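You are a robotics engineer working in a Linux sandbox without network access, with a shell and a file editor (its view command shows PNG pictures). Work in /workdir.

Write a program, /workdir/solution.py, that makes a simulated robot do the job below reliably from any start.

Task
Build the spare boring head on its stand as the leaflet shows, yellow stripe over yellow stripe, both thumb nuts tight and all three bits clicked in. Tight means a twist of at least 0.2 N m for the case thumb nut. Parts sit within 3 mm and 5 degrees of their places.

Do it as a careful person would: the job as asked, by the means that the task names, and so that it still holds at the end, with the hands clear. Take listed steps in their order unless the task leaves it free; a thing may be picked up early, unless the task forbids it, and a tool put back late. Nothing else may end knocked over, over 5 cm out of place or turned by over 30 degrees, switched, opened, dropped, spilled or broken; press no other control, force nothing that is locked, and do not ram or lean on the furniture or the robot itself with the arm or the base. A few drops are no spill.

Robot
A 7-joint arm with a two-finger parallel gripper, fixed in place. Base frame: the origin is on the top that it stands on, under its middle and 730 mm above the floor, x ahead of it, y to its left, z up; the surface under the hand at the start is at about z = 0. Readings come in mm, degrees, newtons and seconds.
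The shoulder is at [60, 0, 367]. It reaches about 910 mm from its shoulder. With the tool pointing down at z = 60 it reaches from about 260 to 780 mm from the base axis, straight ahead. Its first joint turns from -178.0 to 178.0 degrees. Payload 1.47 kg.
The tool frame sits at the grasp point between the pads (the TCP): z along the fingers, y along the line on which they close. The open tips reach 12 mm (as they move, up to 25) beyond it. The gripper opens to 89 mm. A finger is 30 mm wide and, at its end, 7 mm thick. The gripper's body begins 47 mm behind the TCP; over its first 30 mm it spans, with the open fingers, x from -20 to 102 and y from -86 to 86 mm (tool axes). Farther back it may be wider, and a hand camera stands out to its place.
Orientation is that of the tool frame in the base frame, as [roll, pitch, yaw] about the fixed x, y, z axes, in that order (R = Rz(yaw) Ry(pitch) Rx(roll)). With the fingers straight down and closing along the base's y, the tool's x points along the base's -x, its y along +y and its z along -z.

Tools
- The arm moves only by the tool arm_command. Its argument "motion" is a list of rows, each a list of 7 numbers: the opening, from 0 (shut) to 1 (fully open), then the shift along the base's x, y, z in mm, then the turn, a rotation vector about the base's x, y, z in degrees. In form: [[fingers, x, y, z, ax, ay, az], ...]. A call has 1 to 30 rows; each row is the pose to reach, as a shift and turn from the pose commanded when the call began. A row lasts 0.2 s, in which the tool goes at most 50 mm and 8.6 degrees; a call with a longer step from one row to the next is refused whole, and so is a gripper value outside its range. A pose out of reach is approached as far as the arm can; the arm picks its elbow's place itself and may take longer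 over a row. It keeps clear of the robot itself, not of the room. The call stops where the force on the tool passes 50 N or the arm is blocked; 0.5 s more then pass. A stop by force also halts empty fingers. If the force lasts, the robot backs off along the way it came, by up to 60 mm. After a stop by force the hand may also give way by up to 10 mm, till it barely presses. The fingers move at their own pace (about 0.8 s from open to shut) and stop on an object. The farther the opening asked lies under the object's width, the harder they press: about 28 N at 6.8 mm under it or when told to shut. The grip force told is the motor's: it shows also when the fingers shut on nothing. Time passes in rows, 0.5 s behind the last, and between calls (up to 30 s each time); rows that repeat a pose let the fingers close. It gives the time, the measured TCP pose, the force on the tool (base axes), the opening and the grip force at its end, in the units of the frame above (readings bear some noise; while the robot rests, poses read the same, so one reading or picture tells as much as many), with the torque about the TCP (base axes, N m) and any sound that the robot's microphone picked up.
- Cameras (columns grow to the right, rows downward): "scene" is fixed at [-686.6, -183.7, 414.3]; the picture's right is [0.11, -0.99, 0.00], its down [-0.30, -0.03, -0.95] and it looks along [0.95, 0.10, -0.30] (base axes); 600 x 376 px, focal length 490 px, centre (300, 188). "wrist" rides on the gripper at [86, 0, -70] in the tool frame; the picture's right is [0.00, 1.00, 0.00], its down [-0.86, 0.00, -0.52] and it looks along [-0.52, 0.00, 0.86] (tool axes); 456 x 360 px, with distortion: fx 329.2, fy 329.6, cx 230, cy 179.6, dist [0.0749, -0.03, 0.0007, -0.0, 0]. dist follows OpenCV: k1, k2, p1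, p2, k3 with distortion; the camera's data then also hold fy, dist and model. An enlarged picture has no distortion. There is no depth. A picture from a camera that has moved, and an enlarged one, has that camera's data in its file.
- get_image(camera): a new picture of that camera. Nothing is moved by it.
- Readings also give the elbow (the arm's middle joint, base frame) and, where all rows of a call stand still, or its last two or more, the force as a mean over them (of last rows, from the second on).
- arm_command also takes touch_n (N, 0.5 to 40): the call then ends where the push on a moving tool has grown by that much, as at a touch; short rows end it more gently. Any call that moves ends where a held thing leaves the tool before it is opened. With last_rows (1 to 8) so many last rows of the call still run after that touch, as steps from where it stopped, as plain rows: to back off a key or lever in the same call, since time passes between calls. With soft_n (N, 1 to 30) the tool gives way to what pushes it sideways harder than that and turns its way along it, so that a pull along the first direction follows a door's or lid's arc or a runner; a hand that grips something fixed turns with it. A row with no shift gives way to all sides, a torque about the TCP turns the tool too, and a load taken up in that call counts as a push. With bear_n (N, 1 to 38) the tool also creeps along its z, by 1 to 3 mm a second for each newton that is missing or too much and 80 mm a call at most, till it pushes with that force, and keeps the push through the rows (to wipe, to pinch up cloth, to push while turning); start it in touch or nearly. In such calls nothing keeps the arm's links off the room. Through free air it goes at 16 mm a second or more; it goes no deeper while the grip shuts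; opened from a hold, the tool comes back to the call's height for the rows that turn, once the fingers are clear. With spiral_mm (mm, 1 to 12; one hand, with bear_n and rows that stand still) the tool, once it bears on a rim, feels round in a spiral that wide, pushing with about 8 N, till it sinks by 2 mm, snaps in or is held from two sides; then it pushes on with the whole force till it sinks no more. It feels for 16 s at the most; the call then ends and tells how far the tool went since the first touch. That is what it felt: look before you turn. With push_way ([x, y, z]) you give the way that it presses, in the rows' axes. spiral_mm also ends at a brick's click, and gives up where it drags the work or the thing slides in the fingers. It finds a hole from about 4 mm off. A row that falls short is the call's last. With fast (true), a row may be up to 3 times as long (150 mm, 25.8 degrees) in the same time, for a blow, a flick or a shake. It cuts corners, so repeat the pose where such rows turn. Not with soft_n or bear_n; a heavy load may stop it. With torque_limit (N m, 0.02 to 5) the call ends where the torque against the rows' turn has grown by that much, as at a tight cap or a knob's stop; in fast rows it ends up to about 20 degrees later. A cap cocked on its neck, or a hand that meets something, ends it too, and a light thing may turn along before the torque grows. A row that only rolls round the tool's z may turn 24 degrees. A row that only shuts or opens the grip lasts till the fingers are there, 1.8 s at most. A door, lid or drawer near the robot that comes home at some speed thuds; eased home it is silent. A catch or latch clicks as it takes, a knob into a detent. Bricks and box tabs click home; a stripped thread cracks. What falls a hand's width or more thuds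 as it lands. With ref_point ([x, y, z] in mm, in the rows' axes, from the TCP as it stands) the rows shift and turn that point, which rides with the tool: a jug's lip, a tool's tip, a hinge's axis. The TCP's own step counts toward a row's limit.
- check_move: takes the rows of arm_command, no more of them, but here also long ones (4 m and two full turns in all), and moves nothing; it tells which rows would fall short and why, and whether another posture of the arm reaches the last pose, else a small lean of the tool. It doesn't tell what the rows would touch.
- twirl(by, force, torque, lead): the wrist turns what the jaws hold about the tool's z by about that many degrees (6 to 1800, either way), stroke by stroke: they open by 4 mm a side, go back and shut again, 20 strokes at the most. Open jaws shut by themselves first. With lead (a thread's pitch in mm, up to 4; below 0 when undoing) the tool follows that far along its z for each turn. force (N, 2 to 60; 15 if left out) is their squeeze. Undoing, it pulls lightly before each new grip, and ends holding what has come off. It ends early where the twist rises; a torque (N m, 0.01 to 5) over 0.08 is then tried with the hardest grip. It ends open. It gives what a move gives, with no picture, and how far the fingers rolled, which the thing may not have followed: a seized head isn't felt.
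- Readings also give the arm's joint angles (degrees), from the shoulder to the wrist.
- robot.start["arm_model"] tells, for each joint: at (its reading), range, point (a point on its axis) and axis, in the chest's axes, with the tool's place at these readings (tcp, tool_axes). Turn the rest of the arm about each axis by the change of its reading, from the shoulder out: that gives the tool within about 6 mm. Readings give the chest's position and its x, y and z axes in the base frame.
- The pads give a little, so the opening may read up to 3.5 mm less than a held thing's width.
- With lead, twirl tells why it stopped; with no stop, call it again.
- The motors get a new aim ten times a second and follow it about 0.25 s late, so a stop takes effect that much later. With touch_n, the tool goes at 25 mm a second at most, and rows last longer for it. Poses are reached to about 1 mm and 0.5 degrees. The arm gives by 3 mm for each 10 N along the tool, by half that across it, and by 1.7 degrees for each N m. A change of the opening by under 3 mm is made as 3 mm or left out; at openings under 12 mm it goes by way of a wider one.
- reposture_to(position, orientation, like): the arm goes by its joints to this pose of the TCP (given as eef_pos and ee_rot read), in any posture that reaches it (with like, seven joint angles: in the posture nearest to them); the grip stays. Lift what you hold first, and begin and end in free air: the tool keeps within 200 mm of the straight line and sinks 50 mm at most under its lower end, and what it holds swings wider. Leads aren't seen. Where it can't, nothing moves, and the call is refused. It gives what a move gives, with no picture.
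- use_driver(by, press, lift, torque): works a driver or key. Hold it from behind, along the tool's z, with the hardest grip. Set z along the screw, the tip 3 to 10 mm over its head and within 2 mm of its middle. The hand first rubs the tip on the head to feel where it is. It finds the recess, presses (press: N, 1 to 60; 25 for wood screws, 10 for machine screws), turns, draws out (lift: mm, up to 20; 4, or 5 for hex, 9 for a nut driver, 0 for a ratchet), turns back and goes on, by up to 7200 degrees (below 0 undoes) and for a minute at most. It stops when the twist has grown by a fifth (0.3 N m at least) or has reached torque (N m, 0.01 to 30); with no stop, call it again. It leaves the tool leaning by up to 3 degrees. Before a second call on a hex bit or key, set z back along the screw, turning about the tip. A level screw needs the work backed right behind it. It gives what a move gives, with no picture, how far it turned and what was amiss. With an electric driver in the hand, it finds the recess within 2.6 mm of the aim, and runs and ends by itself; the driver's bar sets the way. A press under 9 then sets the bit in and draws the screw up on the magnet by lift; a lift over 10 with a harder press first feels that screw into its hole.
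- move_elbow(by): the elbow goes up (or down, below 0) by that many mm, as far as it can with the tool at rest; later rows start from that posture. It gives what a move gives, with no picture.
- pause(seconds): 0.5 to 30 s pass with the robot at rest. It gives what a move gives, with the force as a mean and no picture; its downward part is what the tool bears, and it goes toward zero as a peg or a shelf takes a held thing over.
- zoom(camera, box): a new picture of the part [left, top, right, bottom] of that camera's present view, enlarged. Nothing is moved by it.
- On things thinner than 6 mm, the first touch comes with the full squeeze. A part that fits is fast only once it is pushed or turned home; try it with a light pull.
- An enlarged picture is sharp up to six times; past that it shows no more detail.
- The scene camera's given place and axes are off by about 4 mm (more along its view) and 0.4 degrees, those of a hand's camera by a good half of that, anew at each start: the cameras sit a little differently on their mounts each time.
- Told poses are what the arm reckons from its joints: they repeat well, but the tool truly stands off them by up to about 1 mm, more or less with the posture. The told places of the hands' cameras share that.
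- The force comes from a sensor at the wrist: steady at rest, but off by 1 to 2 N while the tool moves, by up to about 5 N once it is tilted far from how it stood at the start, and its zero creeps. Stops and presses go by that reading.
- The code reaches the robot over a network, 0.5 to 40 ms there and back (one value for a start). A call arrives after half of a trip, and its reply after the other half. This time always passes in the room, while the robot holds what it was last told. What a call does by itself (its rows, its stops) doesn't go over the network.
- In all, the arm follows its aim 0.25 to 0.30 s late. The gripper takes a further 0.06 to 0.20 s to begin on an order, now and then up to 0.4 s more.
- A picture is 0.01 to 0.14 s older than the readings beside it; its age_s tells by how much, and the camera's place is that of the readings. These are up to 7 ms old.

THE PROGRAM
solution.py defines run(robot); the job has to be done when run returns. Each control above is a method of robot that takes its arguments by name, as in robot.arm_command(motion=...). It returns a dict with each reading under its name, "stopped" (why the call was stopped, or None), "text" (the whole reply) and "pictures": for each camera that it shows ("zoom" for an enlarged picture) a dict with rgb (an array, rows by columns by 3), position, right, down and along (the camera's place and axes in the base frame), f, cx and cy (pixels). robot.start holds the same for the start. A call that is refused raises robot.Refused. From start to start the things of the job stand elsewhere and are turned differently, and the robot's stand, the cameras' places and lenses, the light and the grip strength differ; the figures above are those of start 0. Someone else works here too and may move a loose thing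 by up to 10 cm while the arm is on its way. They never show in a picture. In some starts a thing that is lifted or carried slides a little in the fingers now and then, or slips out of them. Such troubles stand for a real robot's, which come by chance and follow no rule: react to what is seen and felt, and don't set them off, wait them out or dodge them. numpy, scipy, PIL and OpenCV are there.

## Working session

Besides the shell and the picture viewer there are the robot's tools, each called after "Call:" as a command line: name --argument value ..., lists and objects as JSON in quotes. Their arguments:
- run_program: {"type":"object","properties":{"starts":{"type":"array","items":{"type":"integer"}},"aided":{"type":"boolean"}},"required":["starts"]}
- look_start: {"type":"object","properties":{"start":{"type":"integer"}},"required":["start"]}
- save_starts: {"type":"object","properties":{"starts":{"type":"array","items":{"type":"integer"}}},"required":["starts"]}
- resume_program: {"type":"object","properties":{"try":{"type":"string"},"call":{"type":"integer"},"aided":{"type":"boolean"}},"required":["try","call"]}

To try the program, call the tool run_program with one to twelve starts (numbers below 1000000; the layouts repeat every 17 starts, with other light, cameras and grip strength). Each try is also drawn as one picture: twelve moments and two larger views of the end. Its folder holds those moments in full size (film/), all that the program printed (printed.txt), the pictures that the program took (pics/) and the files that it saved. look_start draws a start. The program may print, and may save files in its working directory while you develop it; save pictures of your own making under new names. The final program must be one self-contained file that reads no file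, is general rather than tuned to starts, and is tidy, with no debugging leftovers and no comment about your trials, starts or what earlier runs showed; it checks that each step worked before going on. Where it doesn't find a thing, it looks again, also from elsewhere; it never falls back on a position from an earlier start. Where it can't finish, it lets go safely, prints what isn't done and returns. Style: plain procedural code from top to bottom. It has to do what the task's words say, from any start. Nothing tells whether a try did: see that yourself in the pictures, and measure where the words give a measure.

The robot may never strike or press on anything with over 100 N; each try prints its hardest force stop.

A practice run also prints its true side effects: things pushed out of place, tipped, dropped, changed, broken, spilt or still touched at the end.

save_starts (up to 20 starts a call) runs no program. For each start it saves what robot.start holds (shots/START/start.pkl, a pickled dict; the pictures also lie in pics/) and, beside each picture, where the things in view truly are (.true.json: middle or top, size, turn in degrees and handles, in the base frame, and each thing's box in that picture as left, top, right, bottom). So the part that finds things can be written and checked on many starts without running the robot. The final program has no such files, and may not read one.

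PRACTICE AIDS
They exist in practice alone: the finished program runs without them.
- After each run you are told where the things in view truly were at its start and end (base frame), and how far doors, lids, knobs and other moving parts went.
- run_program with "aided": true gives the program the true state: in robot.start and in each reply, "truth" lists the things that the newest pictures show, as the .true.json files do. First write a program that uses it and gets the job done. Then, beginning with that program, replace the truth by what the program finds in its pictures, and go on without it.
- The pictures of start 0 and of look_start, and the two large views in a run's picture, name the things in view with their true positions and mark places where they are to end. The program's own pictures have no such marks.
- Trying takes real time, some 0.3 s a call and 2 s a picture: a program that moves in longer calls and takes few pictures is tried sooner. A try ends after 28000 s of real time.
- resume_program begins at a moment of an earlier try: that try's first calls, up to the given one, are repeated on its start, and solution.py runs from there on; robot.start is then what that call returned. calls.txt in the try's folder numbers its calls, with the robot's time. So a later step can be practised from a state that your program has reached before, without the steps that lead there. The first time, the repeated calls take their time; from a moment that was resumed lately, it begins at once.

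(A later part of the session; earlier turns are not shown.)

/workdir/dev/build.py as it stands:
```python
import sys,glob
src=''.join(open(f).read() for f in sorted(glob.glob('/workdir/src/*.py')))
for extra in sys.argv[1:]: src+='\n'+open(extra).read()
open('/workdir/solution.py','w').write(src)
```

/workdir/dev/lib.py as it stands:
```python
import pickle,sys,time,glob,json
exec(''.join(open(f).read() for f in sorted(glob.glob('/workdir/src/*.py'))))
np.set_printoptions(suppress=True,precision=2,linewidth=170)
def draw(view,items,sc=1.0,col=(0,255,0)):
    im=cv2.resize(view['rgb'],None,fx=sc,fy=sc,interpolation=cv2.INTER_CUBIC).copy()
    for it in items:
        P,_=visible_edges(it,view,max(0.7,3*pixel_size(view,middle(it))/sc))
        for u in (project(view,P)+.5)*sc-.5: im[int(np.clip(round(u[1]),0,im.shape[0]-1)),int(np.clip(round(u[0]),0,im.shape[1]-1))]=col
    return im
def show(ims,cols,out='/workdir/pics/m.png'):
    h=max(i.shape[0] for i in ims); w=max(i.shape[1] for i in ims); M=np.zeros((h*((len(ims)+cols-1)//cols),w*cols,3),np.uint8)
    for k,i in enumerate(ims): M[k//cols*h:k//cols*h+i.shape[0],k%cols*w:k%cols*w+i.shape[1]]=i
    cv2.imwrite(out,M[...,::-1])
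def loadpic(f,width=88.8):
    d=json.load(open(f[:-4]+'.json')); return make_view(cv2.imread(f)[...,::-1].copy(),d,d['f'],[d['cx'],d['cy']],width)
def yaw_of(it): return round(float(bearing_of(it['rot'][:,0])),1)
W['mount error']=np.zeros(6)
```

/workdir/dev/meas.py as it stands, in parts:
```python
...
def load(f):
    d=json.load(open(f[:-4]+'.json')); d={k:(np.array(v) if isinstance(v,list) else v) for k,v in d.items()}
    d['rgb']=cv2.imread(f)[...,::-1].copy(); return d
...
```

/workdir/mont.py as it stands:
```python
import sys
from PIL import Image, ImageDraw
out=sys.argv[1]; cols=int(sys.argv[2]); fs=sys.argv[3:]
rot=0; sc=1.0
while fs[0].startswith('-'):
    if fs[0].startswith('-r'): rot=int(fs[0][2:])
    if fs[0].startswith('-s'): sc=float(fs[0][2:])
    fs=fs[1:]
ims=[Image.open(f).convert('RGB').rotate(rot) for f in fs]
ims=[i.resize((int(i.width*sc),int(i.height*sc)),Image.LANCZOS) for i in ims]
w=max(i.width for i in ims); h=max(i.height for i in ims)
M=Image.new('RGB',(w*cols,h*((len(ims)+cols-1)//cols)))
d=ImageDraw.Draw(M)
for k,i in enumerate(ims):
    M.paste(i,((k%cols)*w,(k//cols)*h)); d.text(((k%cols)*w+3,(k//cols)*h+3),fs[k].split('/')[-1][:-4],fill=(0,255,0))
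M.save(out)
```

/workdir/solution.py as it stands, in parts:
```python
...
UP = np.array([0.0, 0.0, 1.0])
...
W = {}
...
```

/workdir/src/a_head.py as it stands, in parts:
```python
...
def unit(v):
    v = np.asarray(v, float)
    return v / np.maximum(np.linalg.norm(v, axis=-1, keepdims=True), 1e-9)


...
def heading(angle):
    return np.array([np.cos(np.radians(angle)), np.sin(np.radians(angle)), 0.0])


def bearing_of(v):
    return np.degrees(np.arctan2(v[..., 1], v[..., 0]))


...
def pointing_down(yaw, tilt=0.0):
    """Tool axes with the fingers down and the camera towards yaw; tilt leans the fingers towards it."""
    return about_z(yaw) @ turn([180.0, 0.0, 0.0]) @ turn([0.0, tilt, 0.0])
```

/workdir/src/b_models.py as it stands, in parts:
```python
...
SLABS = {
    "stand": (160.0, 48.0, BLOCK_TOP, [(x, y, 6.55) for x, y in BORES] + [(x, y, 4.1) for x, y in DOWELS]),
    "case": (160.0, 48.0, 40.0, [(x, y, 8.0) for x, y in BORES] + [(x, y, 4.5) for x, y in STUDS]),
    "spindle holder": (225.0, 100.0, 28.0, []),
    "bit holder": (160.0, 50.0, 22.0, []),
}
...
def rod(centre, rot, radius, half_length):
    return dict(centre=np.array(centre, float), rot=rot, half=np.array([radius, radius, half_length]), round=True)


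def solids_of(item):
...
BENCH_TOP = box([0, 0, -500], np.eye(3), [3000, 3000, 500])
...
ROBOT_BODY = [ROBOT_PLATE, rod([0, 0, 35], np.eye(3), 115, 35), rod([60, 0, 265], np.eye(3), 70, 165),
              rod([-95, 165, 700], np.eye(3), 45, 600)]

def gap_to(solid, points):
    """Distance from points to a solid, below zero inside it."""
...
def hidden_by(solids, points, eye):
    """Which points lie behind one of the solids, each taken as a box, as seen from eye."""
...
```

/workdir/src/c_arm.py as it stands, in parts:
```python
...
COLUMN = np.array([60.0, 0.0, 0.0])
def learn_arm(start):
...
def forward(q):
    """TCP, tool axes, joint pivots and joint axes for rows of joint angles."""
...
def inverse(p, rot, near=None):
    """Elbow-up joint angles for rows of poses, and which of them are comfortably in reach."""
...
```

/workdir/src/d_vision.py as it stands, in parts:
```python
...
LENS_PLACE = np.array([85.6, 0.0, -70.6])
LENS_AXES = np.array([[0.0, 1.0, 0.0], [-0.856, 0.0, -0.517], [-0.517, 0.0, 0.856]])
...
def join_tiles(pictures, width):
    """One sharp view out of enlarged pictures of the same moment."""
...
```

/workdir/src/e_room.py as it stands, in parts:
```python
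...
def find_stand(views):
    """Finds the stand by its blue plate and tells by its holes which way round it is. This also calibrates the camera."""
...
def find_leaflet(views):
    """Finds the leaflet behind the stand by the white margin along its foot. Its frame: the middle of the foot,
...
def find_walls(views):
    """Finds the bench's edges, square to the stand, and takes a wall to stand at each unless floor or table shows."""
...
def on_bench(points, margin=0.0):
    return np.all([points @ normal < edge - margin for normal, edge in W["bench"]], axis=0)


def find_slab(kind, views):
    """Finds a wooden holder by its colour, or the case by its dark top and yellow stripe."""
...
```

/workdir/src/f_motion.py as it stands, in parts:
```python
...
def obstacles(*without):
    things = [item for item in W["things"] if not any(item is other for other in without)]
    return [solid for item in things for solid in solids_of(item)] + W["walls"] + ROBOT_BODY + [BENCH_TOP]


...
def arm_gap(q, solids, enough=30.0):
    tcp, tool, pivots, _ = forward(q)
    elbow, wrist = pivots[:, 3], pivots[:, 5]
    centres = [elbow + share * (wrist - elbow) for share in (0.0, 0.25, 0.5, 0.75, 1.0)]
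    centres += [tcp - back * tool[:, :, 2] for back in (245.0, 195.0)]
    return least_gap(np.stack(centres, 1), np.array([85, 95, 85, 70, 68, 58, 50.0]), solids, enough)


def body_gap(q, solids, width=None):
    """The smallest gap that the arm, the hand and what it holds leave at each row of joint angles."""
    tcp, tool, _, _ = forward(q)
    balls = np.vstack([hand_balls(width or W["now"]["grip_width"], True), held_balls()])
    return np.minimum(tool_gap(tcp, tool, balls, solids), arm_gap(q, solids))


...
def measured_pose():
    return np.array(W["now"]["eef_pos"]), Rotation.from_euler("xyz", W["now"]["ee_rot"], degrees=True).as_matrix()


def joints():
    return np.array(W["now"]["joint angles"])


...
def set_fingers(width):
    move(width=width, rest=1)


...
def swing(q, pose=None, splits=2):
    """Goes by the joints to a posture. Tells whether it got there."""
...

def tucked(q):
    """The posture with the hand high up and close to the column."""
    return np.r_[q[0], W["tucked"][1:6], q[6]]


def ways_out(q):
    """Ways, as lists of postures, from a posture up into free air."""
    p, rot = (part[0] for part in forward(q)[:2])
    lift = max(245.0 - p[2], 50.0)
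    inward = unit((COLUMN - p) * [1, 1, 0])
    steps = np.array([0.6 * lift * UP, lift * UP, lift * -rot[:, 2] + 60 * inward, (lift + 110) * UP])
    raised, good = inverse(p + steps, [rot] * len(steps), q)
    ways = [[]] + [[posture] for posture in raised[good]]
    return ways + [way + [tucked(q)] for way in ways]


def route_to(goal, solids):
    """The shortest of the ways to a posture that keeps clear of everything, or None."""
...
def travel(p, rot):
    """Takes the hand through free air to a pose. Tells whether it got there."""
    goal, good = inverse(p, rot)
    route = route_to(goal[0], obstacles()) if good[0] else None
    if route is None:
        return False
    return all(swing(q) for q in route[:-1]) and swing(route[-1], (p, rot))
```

View /workdir/pics/m.png

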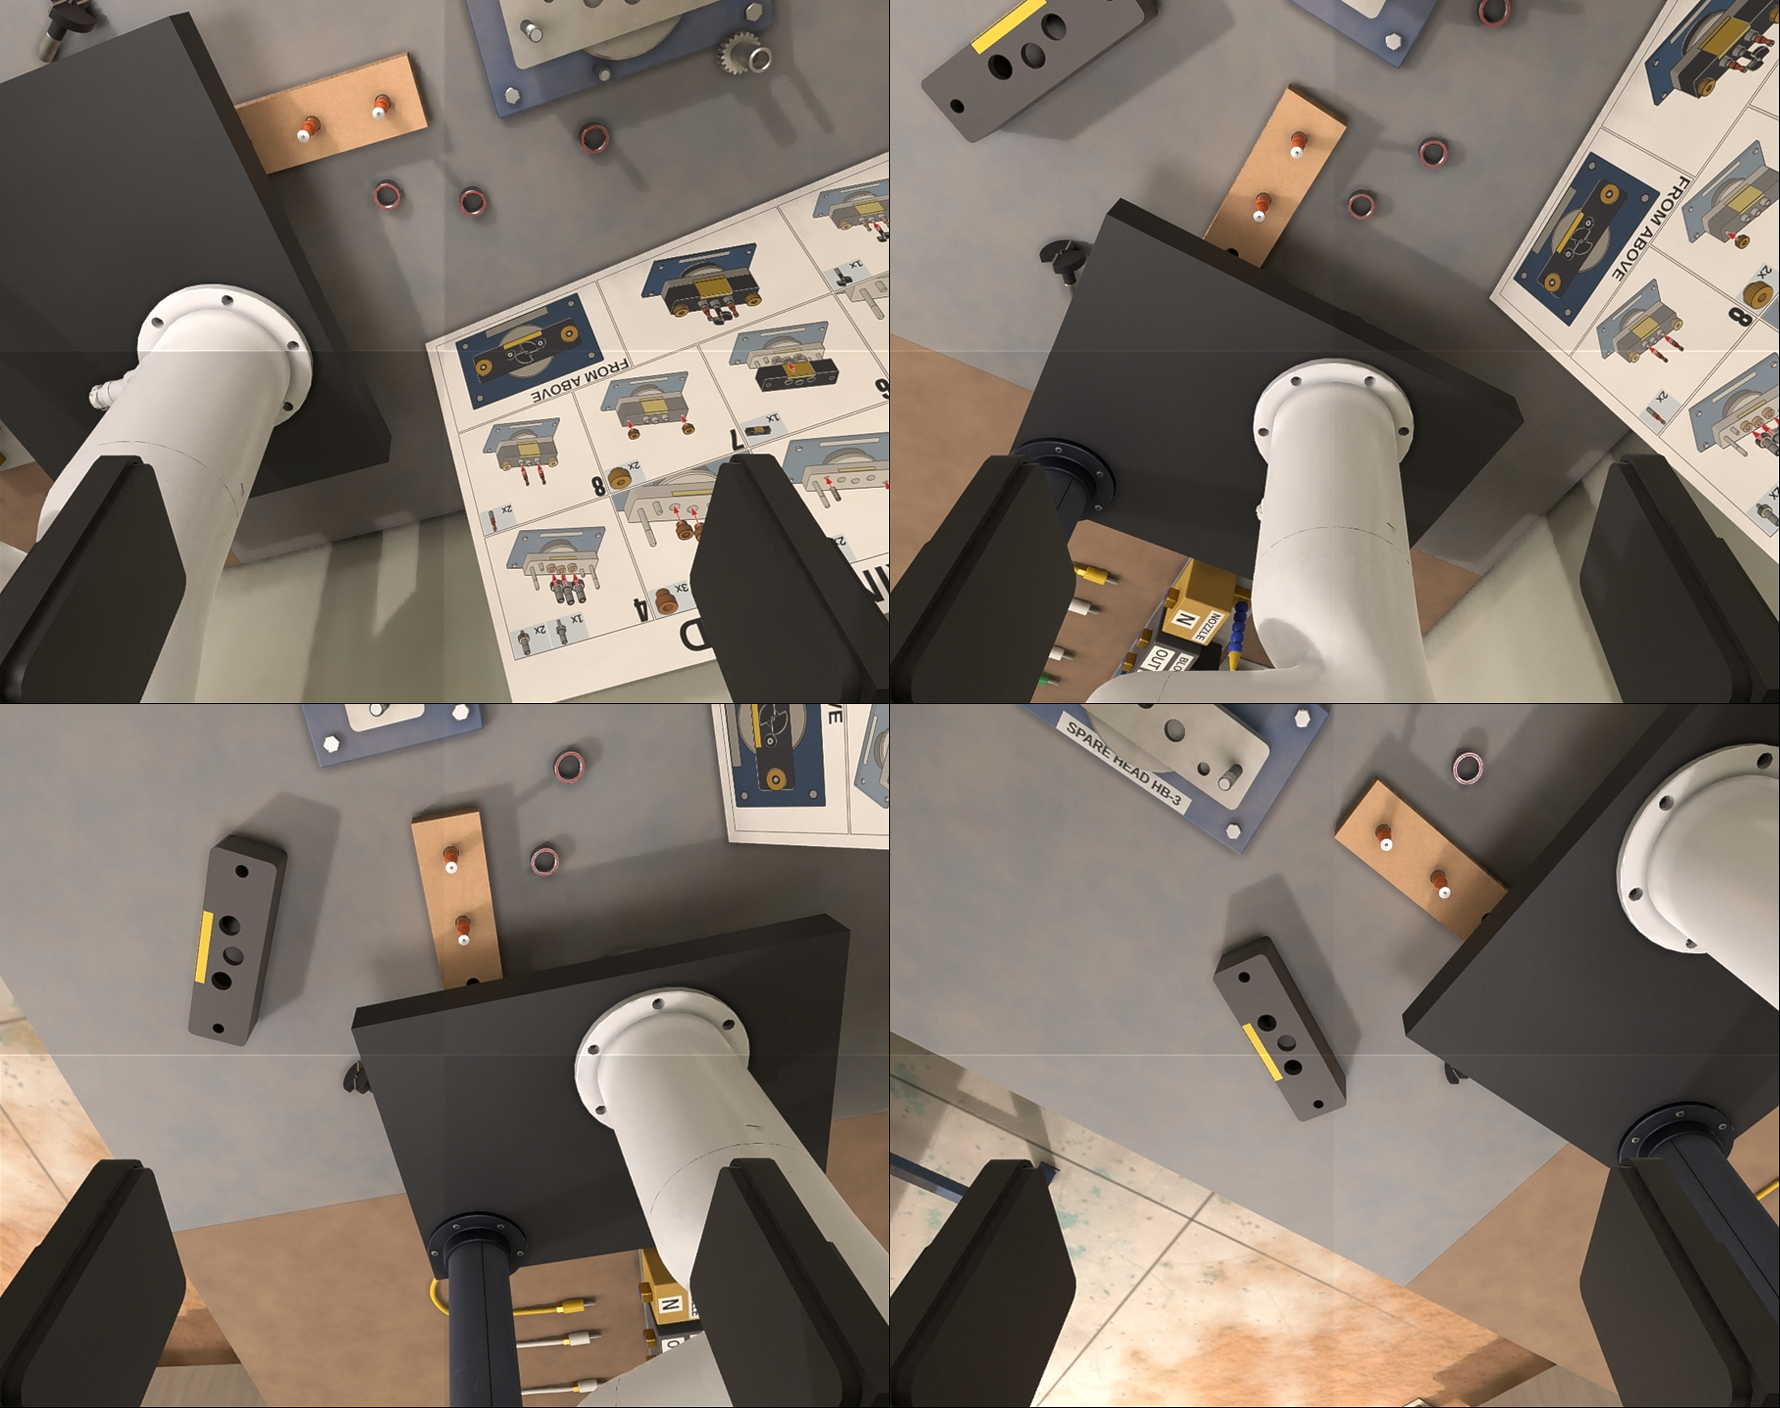

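```bash
cd /workdir && df -h . | tail -1 && cat > src/h_survey.py <<'E'


# ---------------------------------------------------------------- looking over the bench

def look_round(azimuth):
    """Turns the hand once round, high up and close to the column, and gives what it saw."""
    W["tucked"] = inverse(COLUMN + 240 * heading(azimuth) + 450 * UP, pointing_down(azimuth))[0][0]
    rolls = np.linspace(-168, 168, 9) * (1 if joints()[6] < 0 else -1)
    return [wide_view() for roll in rolls if swing(np.r_[W["tucked"][:6], roll])]


def bench_cells(centre=COLUMN, radius=880.0):
    """Points all over the bench, within a radius of a centre, where a part could lie."""
    line = np.arange(-radius, radius, 22.0)
    cells = np.stack(np.meshgrid(line + centre[0], line + centre[1], [14.0]), -1).reshape(-1, 3)
    cells = cells[on_bench(cells, 5.0) & (np.linalg.norm((cells - centre)[:, :2], axis=1) < radius)]
    for item in W["things"]:
        if item["kind"] in SLABS:
            for solid in solids_of(item)[:3]:
                cells[gap_to(solid, cells) < 0, 2] = solid["centre"][2] + solid["half"][2] + 10
    return cells


def viewpoints(cells, wanted):
    """Poses of the tool from which each cell is seen a wanted number of times, from different sides."""
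    grid = [(a, r, roll, tilt) for a in range(-165, 166, 15) for r in (250, 340, 430, 520, 610)
            for roll in (0, 60, -60, 115, -115, 160, -160) for tilt in (0, 22)]
    p = np.array([COLUMN + r * heading(a) + 325 * UP for a, r, _, _ in grid])
    rot = np.array([pointing_down(a + roll, tilt) for a, _, roll, tilt in grid])
    near = np.linalg.norm(p[:, None, :2] - cells[::5, :2], axis=-1).min(axis=1) < 330
    p, rot = p[near], rot[near]
    q, good = inverse(p, rot)
    solids = obstacles()
    good[good] = body_gap(q[good], solids, W["full width"]) > 25
    p, rot = p[good], rot[good]
    rays = cells - (p + rot @ LENS_PLACE)[:, None]
    local = rays @ rot @ LENS_AXES.T
    x, y = (local[..., k] / np.maximum(local[..., 2], 1.0) for k in (0, 1))
    seen = (np.abs(x) < 0.61) & (np.abs(y) < 0.47) & ((y < 0.12) | (np.abs(x) < 0.33))
    blocking = [solid for solid in solids if solid["half"].max() > 20 and solid is not BENCH_TOP]
    for k in range(len(p)):
        seen[k, seen[k]] = ~hidden_by(blocking, cells[seen[k]], p[k] + rot[k] @ LENS_PLACE)
    worth = seen * np.clip((720 - np.linalg.norm(rays, axis=-1)) / 220, 0, 1)
    rays, need, chosen = unit(rays), np.full(len(cells), float(wanted)), []
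    while len(chosen) < 16:
        gains = np.minimum(worth, need) @ need
        best = gains.argmax()
        if gains[best] < 5:
            break
        chosen.append(best)
        need = np.maximum(need - worth[best], 0)
        worth[seen[best] & (np.sum(rays * rays[best], axis=-1) > np.cos(np.radians(14)))] = 0
    chosen.sort(key=lambda k: bearing_of(p[k] - COLUMN), reverse=bool(joints()[0] > 0))
    return [(p[k], rot[k]) for k in chosen]


def survey(cells, wanted=2.5):
    set_fingers(W["full width"])
    return [wide_view() for p, rot in viewpoints(cells, wanted) if travel(p, rot)]


def begin(robot):
    W.clear()
    W.update({"robot": robot, "now": robot.start, "heard": "", "free force": np.zeros(3), "shut": False, "held": None,
              "full width": robot.start["grip_width"], "mount error": np.zeros(6), "things": [], "walls": []})
    W["aim"] = measured_pose()
    learn_arm(robot.start)


def learn_room():
    """Finds the stand, the leaflet, the walls and the holders. Tells whether the hand may now move about."""
    azimuth = np.clip(bearing_of(measured_pose()[0] - COLUMN), -50, 50)
    for _ in range(3):
        views = look_round(azimuth)
        W["stand"] = find_stand(views)
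        leaflet = W["stand"] and find_leaflet(views)
        if leaflet:
            W["things"] = [W["stand"], leaflet]
            find_walls(views)
            for kind in ("spindle holder", "bit holder", "case"):
                W["things"] += filter(None, [find_slab(kind, views)])
            return True
        azimuth -= np.copysign(30, azimuth)
    return False
E
cat > dev/x2.py <<'E'
import pickle,time
def pack(v): return dict({k:v[k] for k in ('place','axes','f','centre')},png=cv2.imencode('.png',v['rgb'])[1],open=cv2.imencode('.png',v['open'])[1])
TR={}
_wide=wide_view
ALL=[]
def wide_view():
    v=_wide(); ALL.append(pack(v))
    z=W['robot'].zoom(camera='wrist',box=[0,0,456,360])
    for t in z.get('truth',[]): TR[(t['name'],tuple(t['centre']))]=t
    ALL[-1]['truth']=z.get('truth'); ALL[-1]['q']=joints()
    return v
def run(robot):
    np.set_printoptions(suppress=True,precision=1,linewidth=170)
    t=time.time(); begin(robot); ok=learn_room(); n=len(ALL)
    if ok:
        c=bench_cells(); t1=time.time(); vp=viewpoints(c,2.5); t2=time.time()
        v=survey(c)
        print(len(vp),len(v),'walls',len(W['walls']),[x['kind'][:3] for x in W['things']],round(t2-t1),round(time.time()-t),len(TR))
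    else: print('NO ROOM')
    pickle.dump(dict(views=ALL,n=n,truth=list(TR.values()),start={k:v for k,v in robot.start.items() if k not in('pictures','text')}),open('survey.pkl','wb'))
E
cat > /tmp/v.py <<'E'
exec(open('/workdir/dev/lib.py').read())
class R: pass
for run,n in (('010_start2',2),('010_start34',34)):
    r=R(); r.start=pickle.load(open(f'/workdir/shots/{n}/start.pkl','rb')); begin(r)
    D=pickle.load(open(f'/workdir/runs/{run}/pano.pkl','rb'))
    views=[join_tiles([d['pic'] for d in D if d['k']==k],88.8) for k in range(9)]
    st=find_stand(views); W['stand']=st; W['things']=[st]; W['things'].append(find_leaflet(views)); find_walls(views)
    for kind in ("spindle holder", "bit holder", "case"): W["things"] += filter(None, [find_slab(kind, views)])
    az=np.clip(bearing_of(measured_pose()[0] - COLUMN), -50, 50)
    W["tucked"] = inverse(COLUMN + 240 * heading(az) + 450 * UP, pointing_down(az))[0][0]
    W['now']=dict(W['now']); W['now']['joint angles']=W['tucked']
    t=time.time(); c=bench_cells(); vp=viewpoints(c,2.5); print(len(c),len(vp),time.time()-t)
    for p,rot in vp:
        q,g=inverse(p,rot); t=time.time(); ro=route_to(q[0],obstacles()); print(p,q[0].round(),ro is not None and len(ro),round(time.time()-t,2)); W['now']['joint angles']=q[0]
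E
python3 /tmp/v.py
```

```text
/dev/vda        252G  1.6G   80G   2% /
1644 16 0.7440226078033447
[ 60. 340. 325.] [ 90. -43.   0. 161.   0.  40.  -0.] 1 0.01
[ 60. 430. 325.] [ 90.  -7.   0. 125.  -0.  62.  -0.] 1 0.01
[194.59 502.28 325.  ] [ 75.  10.   0. 105.  -0.  65.  -0.] 1 0.01
[275.   372.39 325.  ] [  60.   -7.    0.  125.   -0.   62. -115.] 1 0.01
[300.42 240.42 325.  ] [ 45. -25.   0. 142.  -0.  64.  -0.] 1 0.01
[491.34 431.34 325.  ] [  45.   28.    0.   80.   -0.   72. -115.] 1 0.02
[354.45 170.   325.  ] [  30.  -25.    0.  142.   -0.   64. -160.] 1 0.01
[354.45 170.   325.  ] [ 30. -25.   0. 142.  -0.  64.  60.] 1 0.01
[588.28 305.   325.  ] [ 30.  28.   0.  80.  -0.  72. 160.] 1 0.02
[562.28 134.59 325.  ] [  15.   10.    0.  105.   -0.   65. -115.] 1 0.01
[580.   0. 325.] [ -0.  10.   0. 106.  -0.  65. 115.] 1 0.01
[670.   0. 325.] [   0.   28.    0.   80.   -0.   72. -115.] 1 0.02
[ 649.21 -157.88  325.  ] [ -9.  21.   0.  95. -24.  58.  78.] 1 0.01
[301.48 -64.7  325.  ] [ -20.  -25.    0.  140.    5.   87. -167.] 1 0.01
[-116.78 -176.78  325.  ] [-135.  -46.    0.  155.   -0.   71.   60.] False 0.07
[-116.78 -176.78  325.  ] [-154.  -54.    0.  162.   23.   70.  -86.] 1 0.01
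1691 16 1.4471485614776611
[-268.41  -88.    325.  ] [-165.  -25.    0.  142.    0.   64.   60.] False 0.07
[-244.06 -304.06  325.  ] [-135.   -7.    0.  125.    0.   62.    0.] 1 0.02
[ -51.29 -415.35  325.  ] [-105.   -7.    0.  125.    0.   62.   60.] 1 0.02
[  60. -610.  325.] [-90.  28.   0.  79.   0.  73.  60.] 1 0.02
[ 148.   -328.41  325.  ] [-75. -25.   0. 142.   0.  64. -60.] 1 0.02
[ 217.88 -589.21  325.  ] [-75.  13.   0. 109.  -0.  36.   0.] 1 0.02
[ 427.7 -367.7  325. ] [-45.  -4.   0. 129.  -0.  32.   0.] 1 0.02
[ 475.35 -111.29  325.  ] [-15.  -7.   0. 125.   0.  62.  60.] 1 0.02
[ 649.21 -157.88  325.  ] [-15.  13.   0. 109.  -0.  36.   0.] 1 0.02
[301.48 -64.7  325.  ] [-10. -25.   0. 140.  -5.  87. 167.] 1 0.02
[490.   0. 325.] [   0.   -7.    0.  125.    0.   62. -160.] 1 0.02
[670.   0. 325.] [ -6.  21.   0.  94.  24.  58. -78.] 1 0.02
[310.   0. 325.] [  0. -46.   0. 155.   0.  71. -60.] 1 0.02
[354.45 170.   325.  ] [ 30. -25.   0. 142.   0.  64.  60.] 1 0.02
[300.42 240.42 325.  ] [ 57. -15.   0. 132. -18.  77. 133.] 1 0.02
[230.   294.45 325.  ] [ 60. -25.   0. 142.   0.  64. -60.] 1 0.02
```

```bash
cd /workdir && cat > /tmp/v.py <<'E'
exec(open('/workdir/dev/lib.py').read())
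class R: pass
for n in range(17):
    r=R(); r.start=pickle.load(open(f'/workdir/shots/{n}/start.pkl','rb')); begin(r)
    az=np.clip(bearing_of(measured_pose()[0] - COLUMN), -50, 50)
    q=inverse(COLUMN + 240 * heading(az) + 450 * UP, pointing_down(az))[0]
    print(n,measured_pose()[0],round(az),q[0].round(),forward(q)[2][0,3].round(),arm_gap(q,ROBOT_BODY[3:]))
for a in range(-170,171,20):
    q[0,0]=a; print(a,arm_gap(q,ROBOT_BODY[3:]),body_gap(q,ROBOT_BODY),end=';')
E
python3 /tmp/v.py
```

```text
0 [402.4 228.6 363.9] 34 [ 34. -46.   0. 134.  -0.  92.   0.] [-86. -98. 607.] [30.]
1 [ 467.1 -219.6  358.6] -28 [-28. -46.   0. 134.  -0.  92.   0.] [-95.  83. 607.] [-48.18]
2 [415.3 203.7 333. ] 30 [ 30. -46.   0. 134.  -0.  92.  -0.] [-92. -87. 608.] [30.]
3 [ 359.5 -291.8  394.1] -44 [-44. -46.   0. 134.   0.  92.   0.] [-66. 122. 608.] [-78.48]
4 [521.6   2.1 361.9] 0 [  0. -46.   0. 134.  -0.  92.  -0.] [-116.   -0.  608.] [30.]
5 [458.5 -63.4 300.1] -9 [ -9. -46.   0. 134.  -0.  92.  -0.] [-113.   28.  607.] [8.41]
6 [ 210.6 -311.9  367.1] -50 [-50. -46.   0. 134.  -0.  92.   0.] [-53. 134. 607.] [-78.06]
7 [461.1 -34.4 290.4] -5 [ -5. -46.   0. 134.  -0.  92.  -0.] [-115.   15.  608.] [21.25]
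8 [453.4 282.4 317.1] 36 [ 36. -46.   0. 134.   0.  92.   0.] [ -82. -103.  607.] [30.]
9 [461.3  35.6 364.1] 5 [  5. -46.   0. 134.   0.  92.   0.] [-115.  -16.  607.] [30.]
10 [393.9 -49.5 362. ] -8 [ -8. -46.   0. 134.  -0.  92.  -0.] [-114.   26.  607.] [10.47]
11 [ 297.6 -288.   372. ] -50 [-50. -46.   0. 134.  -0.  92.  -0.] [-53. 135. 607.] [-77.95]
12 [364.6 131.3 395. ] 23 [ 23. -46.   0. 134.   0.  92.  -0.] [-101.  -69.  607.] [30.]
13 [363.3 123.1 395.5] 22 [ 22. -46.   0. 134.  -0.  92.  -0.] [-103.  -66.  607.] [30.]
14 [351.  173.9 308.9] 31 [ 31. -46.   0. 134.  -0.  92.  -0.] [-91. -90. 607.] [30.]
15 [462.7 -13.2 289.2] -2 [ -2. -46.   0. 134.  -0.  92.   0.] [-115.    6.  607.] [30.]
16 [378.8  99.5 368.6] 17 [ 17. -46.   0. 134.   0.  92.   0.] [-108.  -52.  607.] [30.]
-170 [30.] [30.];-150 [30.] [30.];-130 [30.] [30.];-110 [30.] [30.];-90 [25.22] [25.22];-70 [-35.22] [-35.22];-50 [-78.18] [-78.18];-30 [-52.82] [-52.82];-10 [5.66] [5.66];10 [30.] [30.];30 [30.] [30.];50 [30.] [30.];70 [30.] [30.];90 [30.] [30.];110 [-13.6] [-30.69];130 [-83.89] [-83.89];150 [-33.69] [-46.52];170 [23.56] [19.7];
```

```bash
cd /workdir && python3 mont.py pics/m.png 3 -s0.8 $(for n in 1 3 6 11 5 8 12 14 16; do echo shots/$n/pics/000_scene.png; done) && for n in 1 3 6 11 5 8 12 14 16; do python3 -c "
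import json;d=json.load(open('shots/$n/pics/000_scene.json'));print($n,d['position'],d['along'],d['f'])"; done
```

```text
1 [-226.3, 643.7, 466.0] [0.7125, -0.6187, -0.331] 516.5
3 [245.4, 239.8, 873.0] [-0.0129, -0.5859, -0.8103] 372.5
6 [274.4, 747.8, 503.8] [0.2441, -0.8601, -0.4479] 410.6
11 [-479.7, -173.6, 330.2] [0.9669, -0.1291, -0.2201] 474.7
5 [-41.4, 67.6, 1106.7] [0.1531, -0.1942, -0.9689] 484.8
8 [278.0, 586.6, 1312.7] [0.1645, -0.3379, -0.9267] 516.5
12 [205.0, -391.7, 382.0] [0.1169, 0.9486, -0.294] 442.1
14 [50.0, -649.1, 560.5] [0.0233, 0.7288, -0.6844] 230.1
16 [124.9, -638.1, 379.8] [0.1027, 0.9538, -0.2824] 464.7
```

View /workdir/pics/m.png

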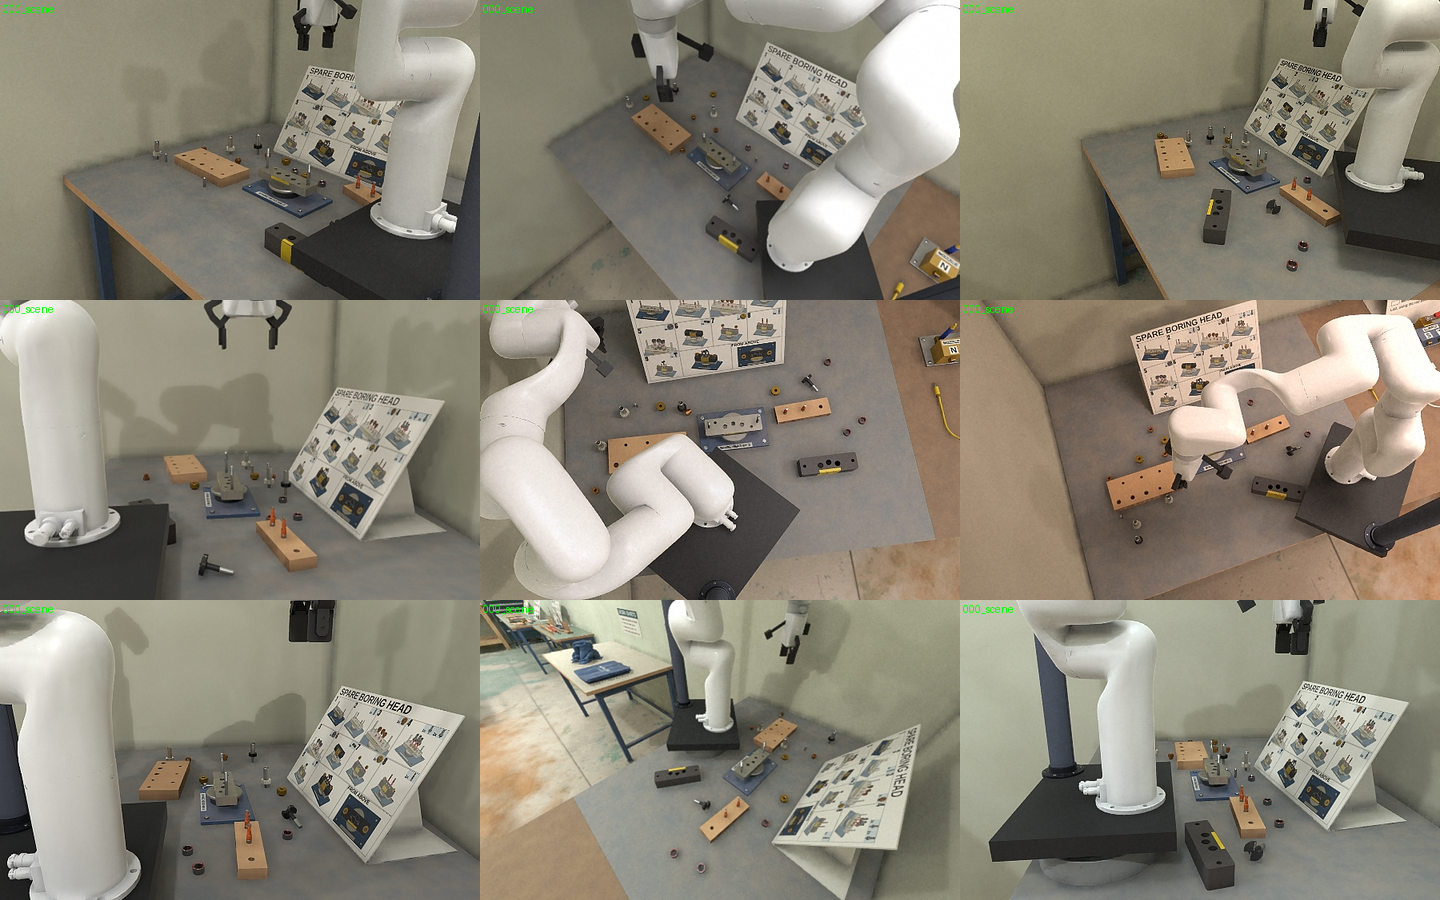

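```bash
cd /workdir && cat > dev/x3.py <<'E'
def run(robot):
    np.set_printoptions(suppress=True,precision=1,linewidth=170)
    begin(robot)
    for r in (340,300,270,240):
        q=inverse(COLUMN + r * heading(-48) + 450 * UP, pointing_down(-48))[0][0]
        ok=swing(q,splits=0); print(r,ok,q.round(),joints().round(),W['now']['elbow'],arm_gap(joints()[None],ROBOT_BODY[3:]),W['now']['stopped'])
    robot.get_image(camera='scene')
E
python3 dev/build.py dev/x3.py
```

```text
(no output)
```

Call:
run_program --starts '[3]' --aided true

```text
start 3: the program ran to its end; ended at 5 s after 5 calls; force stops 0; side effects: none; picture: runs/025_start3/film.png
truly, at the start (base frame, mm): bronze bush middle [251.0, -463.0, 9.0], turned -126.0 degrees; side spindle middle [259.0, -535.0, 30.0], turned 162.0 degrees; needle bearing middle [137.0, -383.0, 6.0], turned -148.0 degrees; bronze bush middle [370.0, -376.0, 9.0], turned 157.0 degrees; drive spindle middle [412.0, -663.0, 34.0], turned -149.0 degrees; needle bearing middle [12.0, -305.0, 6.0], turned -161.0 degrees; bronze bush middle [336.0, -528.0, 9.0], turned 70.0 degrees; side spindle middle [587.0, -588.0, 30.0], turned -65.0 degrees; dowel pin middle [297.0, -429.0, 14.0], turned -134.0 degrees; gear case middle [207.0, -51.0, 20.0], turned 145.0 degrees; case thumb nut middle [261.0, -651.0, 9.0], turned 2.0 degrees; case thumb nut middle [531.0, -636.0, 9.0], turned 95.0 degrees; dowel drill middle [85.0, -237.0, 34.0], turned 46.0 degrees; hinge cup bit middle [204.0, -164.0, 12.0], turned 132.0 degrees; dowel drill middle [46.0, -199.0, 34.0], turned 46.0 degrees; spindle holder middle [454.0, -472.0, 14.0], turned 135.0 degrees
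truly, at the end (base frame, mm): bronze bush middle [251.0, -463.0, 9.0], turned -126.0 degrees; side spindle middle [259.0, -535.0, 30.0], turned 162.0 degrees; needle bearing middle [137.0, -383.0, 6.0], turned -148.0 degrees; bronze bush middle [370.0, -376.0, 9.0], turned 157.0 degrees; drive spindle middle [412.0, -663.0, 34.0], turned -149.0 degrees; needle bearing middle [12.0, -305.0, 6.0], turned -161.0 degrees; bronze bush middle [336.0, -528.0, 9.0], turned 70.0 degrees; side spindle middle [587.0, -588.0, 30.0], turned -65.0 degrees; needle bearing middle [-40.0, -231.0, 6.0], turned -89.0 degrees; dowel pin middle [113.0, -328.0, 14.0], turned -61.0 degrees; gear case middle [207.0, -51.0, 20.0], turned 145.0 degrees; case thumb nut middle [261.0, -651.0, 9.0], turned 2.0 degrees; case thumb nut middle [531.0, -636.0, 9.0], turned 95.0 degrees; dowel drill middle [85.0, -237.0, 34.0], turned 46.0 degrees; hinge cup bit middle [204.0, -164.0, 12.0], turned 132.0 degrees; dowel drill middle [46.0, -199.0, 34.0], turned 46.0 degrees
340 True [-48. -27.   0. 122.   0.  84.   0.] [-46. -26.  -1. 122.  -1.  85.   1.] [1.0, 59.9, 653.1] [12.6] None
300 True [-48. -34.   0. 128.   0.  87.   0.] [-46. -34.  -1. 128.  -1.  87.   1.] [-25.8, 87.2, 637.9] [-25.8] None
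270 True [-48. -40.   0. 131.   0.  89.   0.] [-48. -40.   0. 131.   0.  89.   0.] [-38.9, 111.8, 624.2] [-53.4] None
240 False [-48. -46.   0. 134.   0.  92.   0.] [-48. -40.   0. 131.   0.  89.   0.] [-38.9, 111.8, 624.2] [-53.4] None
```

```bash
cd /workdir && python3 - <<'E'
import re
p='src/b_models.py'; s=open(p).read()
s=s.replace("""              rod([-95, 165, 700], np.eye(3), 45, 600)]""","""              rod([-95, 165, 300], np.eye(3), 45, 200), rod([-95, 165, 900], np.eye(3), 1, 400)]""")
open(p,'w').write(s)
p='src/f_motion.py'; s=open(p).read()
s=s.replace('''def tucked(q):
    """The posture with the hand high up and close to the column."""
    return np.r_[q[0], W["tucked"][1:6], q[6]]
''','''def tucked(azimuth, radius, roll):
    """The posture with the hand high up and close to the column."""
    return np.r_[azimuth, inverse(COLUMN + [radius, 0.0, 450.0], pointing_down(0.0))[0][0, 1:6], roll]
''')
s=s.replace('''    return ways + [way + [tucked(q)] for way in ways]''','''    return ways + [way + [high] for high in (tucked(q[0], 240, q[6]), tucked(q[0], 330, q[6])) for way in ways]''')
open(p,'w').write(s)
p='src/h_survey.py'; s=open(p).read()
s=s.replace('''    W["tucked"] = inverse(COLUMN + 240 * heading(azimuth) + 450 * UP, pointing_down(azimuth))[0][0]
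    rolls = np.linspace(-168, 168, 9) * (1 if joints()[6] < 0 else -1)
    return [wide_view() for roll in rolls if swing(np.r_[W["tucked"][:6], roll])]''','''    radius = 240 if arm_gap(tucked(azimuth, 240, 0)[None], ROBOT_BODY)[0] > 0 else 285
    rolls = np.linspace(-168, 168, 9) * (1 if joints()[6] < 0 else -1)
    return [wide_view() for roll in rolls if swing(tucked(azimuth, radius, roll))]''')
open(p,'w').write(s)
E
python3 dev/build.py dev/x2.py
```

```text
(no output)
```

Call:
run_program --starts '[102,105,113]' --aided true

```text
start 102: the program ran to its end; ended at 83 s after 152 calls; force stops 0; side effects: none; picture: runs/026_start102/film.png
truly, at the start (base frame, mm): bronze bush middle [468.0, 280.0, 9.0], turned 143.0 degrees; side spindle middle [404.0, 293.0, 11.0], turned 126.0 degrees; needle bearing middle [348.0, -170.0, 6.0], turned 176.0 degrees; bronze bush middle [369.0, -48.0, 9.0], turned 49.0 degrees; drive spindle middle [585.0, -86.0, 34.0], turned 40.0 degrees; needle bearing middle [392.0, -119.0, 6.0], turned 123.0 degrees; bronze bush middle [362.0, -109.0, 9.0], turned -12.0 degrees; side spindle middle [250.0, 269.0, 30.0], turned -45.0 degrees; needle bearing middle [222.0, -326.0, 6.0], turned -20.0 degrees; dowel pin middle [292.0, -220.0, 4.0], turned -48.0 degrees; gear case middle [-50.0, -226.0, 20.0], turned 55.0 degrees; case thumb nut middle [282.0, -204.0, 9.0], turned 119.0 degrees; case thumb nut middle [515.0, 93.0, 9.0], turned -140.0 degrees; dowel drill middle [138.0, -281.0, 34.0], turned 112.0 degrees; hinge cup bit middle [148.0, -380.0, 12.0], turned -149.0 degrees; dowel drill middle [88.0, -301.0, 34.0], turned 112.0 degrees
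truly, at the end (base frame, mm): bronze bush middle [468.0, 280.0, 9.0], turned 143.0 degrees; side spindle middle [404.0, 293.0, 11.0], turned 126.0 degrees; needle bearing middle [348.0, -170.0, 6.0], turned 176.0 degrees; bronze bush middle [369.0, -48.0, 9.0], turned 49.0 degrees; drive spindle middle [585.0, -86.0, 34.0], turned 40.0 degrees; needle bearing middle [392.0, -119.0, 6.0], turned 123.0 degrees; bronze bush middle [362.0, -109.0, 9.0], turned -12.0 degrees; side spindle middle [250.0, 269.0, 30.0], turned -45.0 degrees; needle bearing middle [222.0, -326.0, 6.0], turned -20.0 degrees; dowel pin middle [215.0, 78.0, 14.0], turned 104.0 degrees; gear case middle [-50.0, -226.0, 20.0], turned 55.0 degrees; case thumb nut middle [282.0, -204.0, 9.0], turned 119.0 degrees; case thumb nut middle [515.0, 93.0, 9.0], turned -140.0 degrees; dowel drill middle [138.0, -281.0, 34.0], turned 112.0 degrees; hinge cup bit middle [148.0, -380.0, 12.0], turned -149.0 degrees; dowel drill middle [88.0, -301.0, 34.0], turned 112.0 degrees
16 16 walls 2 ['sta', 'lea', 'spi', 'bit'] 2 107 17

start 105: the program ran to its end; ended at 95 s after 152 calls; force stops 0; side effects: none; picture: runs/026_start105/film.png
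truly, at the start (base frame, mm): bronze bush middle [251.0, -463.0, 9.0], turned -126.0 degrees; side spindle middle [259.0, -535.0, 30.0], turned 162.0 degrees; needle bearing middle [137.0, -383.0, 6.0], turned -148.0 degrees; bronze bush middle [370.0, -376.0, 9.0], turned 157.0 degrees; drive spindle middle [412.0, -663.0, 34.0], turned -149.0 degrees; needle bearing middle [12.0, -305.0, 6.0], turned -161.0 degrees; bronze bush middle [336.0, -528.0, 9.0], turned 70.0 degrees; side spindle middle [587.0, -588.0, 30.0], turned -65.0 degrees; needle bearing middle [-40.0, -231.0, 6.0], turned -89.0 degrees; dowel pin middle [297.0, -429.0, 14.0], turned -134.0 degrees; dowel pin middle [113.0, -328.0, 14.0], turned -61.0 degrees; gear case middle [207.0, -51.0, 20.0], turned 145.0 degrees; case thumb nut middle [261.0, -651.0, 9.0], turned 2.0 degrees; case thumb nut middle [531.0, -636.0, 9.0], turned 95.0 degrees; dowel drill middle [85.0, -237.0, 34.0], turned 46.0 degrees; hinge cup bit middle [204.0, -164.0, 12.0], turned 132.0 degrees
truly, at the end (base frame, mm): bronze bush middle [251.0, -463.0, 9.0], turned -126.0 degrees; side spindle middle [259.0, -535.0, 30.0], turned 162.0 degrees; needle bearing middle [137.0, -383.0, 6.0], turned -148.0 degrees; bronze bush middle [370.0, -376.0, 9.0], turned 157.0 degrees; drive spindle middle [412.0, -663.0, 34.0], turned -149.0 degrees; needle bearing middle [12.0, -305.0, 6.0], turned -161.0 degrees; bronze bush middle [336.0, -528.0, 9.0], turned 70.0 degrees; side spindle middle [587.0, -588.0, 30.0], turned -65.0 degrees; needle bearing middle [-40.0, -231.0, 6.0], turned -89.0 degrees; gear case middle [207.0, -51.0, 20.0], turned 145.0 degrees; case thumb nut middle [261.0, -651.0, 9.0], turned 2.0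 degrees; case thumb nut middle [531.0, -636.0, 9.0], turned 95.0 degrees; dowel drill middle [85.0, -237.0, 34.0], turned 46.0 degrees; hinge cup bit middle [204.0, -164.0, 12.0], turned 132.0 degrees; dowel drill middle [46.0, -199.0, 34.0], turned 46.0 degrees
16 16 walls 2 ['sta', 'lea', 'spi', 'bit', 'cas'] 1 114 16

start 113: the program ran to its end; ended at 134 s after 260 calls; force stops 0; side effects: none; picture: runs/026_start113/film.png
truly, at the start (base frame, mm): bronze bush middle [615.0, -36.0, 9.0], turned -2.0 degrees; side spindle middle [689.0, -342.0, 30.0], turned 128.0 degrees; needle bearing middle [270.0, -335.0, 6.0], turned -155.0 degrees; bronze bush middle [552.0, -284.0, 9.0], turned -74.0 degrees; drive spindle middle [432.0, -407.0, 34.0], turned -155.0 degrees; needle bearing middle [383.0, -388.0, 6.0], turned 7.0 degrees; side spindle middle [493.0, -377.0, 30.0], turned 88.0 degrees; needle bearing middle [275.0, -395.0, 6.0], turned -58.0 degrees; dowel pin middle [655.0, -407.0, 14.0], turned -51.0 degrees; dowel pin middle [634.0, -353.0, 14.0], turned 119.0 degrees; gear case middle [259.0, -84.0, 20.0], turned -156.0 degrees; case thumb nut middle [511.0, -175.0, 9.0], turned 19.0 degrees; case thumb nut middle [576.0, -350.0, 9.0], turned 120.0 degrees; dowel drill middle [202.0, -323.0, 34.0], turned 100.0 degrees; hinge cup bit middle [74.0, -204.0, 12.0], turned -105.0 degrees; dowel drill middle [148.0, -333.0, 34.0], turned 100.0 degrees
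truly, at the end (base frame, mm): bronze bush middle [615.0, -36.0, 9.0], turned -2.0 degrees; side spindle middle [689.0, -342.0, 30.0], turned 128.0 degrees; needle bearing middle [270.0, -335.0, 6.0], turned -155.0 degrees; bronze bush middle [552.0, -284.0, 9.0], turned -74.0 degrees; drive spindle middle [432.0, -407.0, 34.0], turned -155.0 degrees; needle bearing middle [383.0, -388.0, 6.0], turned 7.0 degrees; side spindle middle [493.0, -377.0, 30.0], turned 88.0 degrees; needle bearing middle [275.0, -395.0, 6.0], turned -58.0 degrees; dowel pin middle [655.0, -407.0, 14.0], turned -51.0 degrees; dowel pin middle [634.0, -353.0, 14.0], turned 119.0 degrees; gear case middle [259.0, -84.0, 20.0], turned -156.0 degrees; case thumb nut middle [511.0, -175.0, 9.0], turned 19.0 degrees; case thumb nut middle [576.0, -350.0, 9.0], turned 120.0 degrees; dowel drill middle [202.0, -323.0, 34.0], turned 100.0 degrees; hinge cup bit middle [74.0, -204.0, 12.0], turned -105.0 degrees; dowel drill middle [148.0, -333.0, 34.0], turned 100.0 degrees
16 16 walls 2 ['sta', 'lea', 'spi', 'bit', 'cas'] 1 165 17
```

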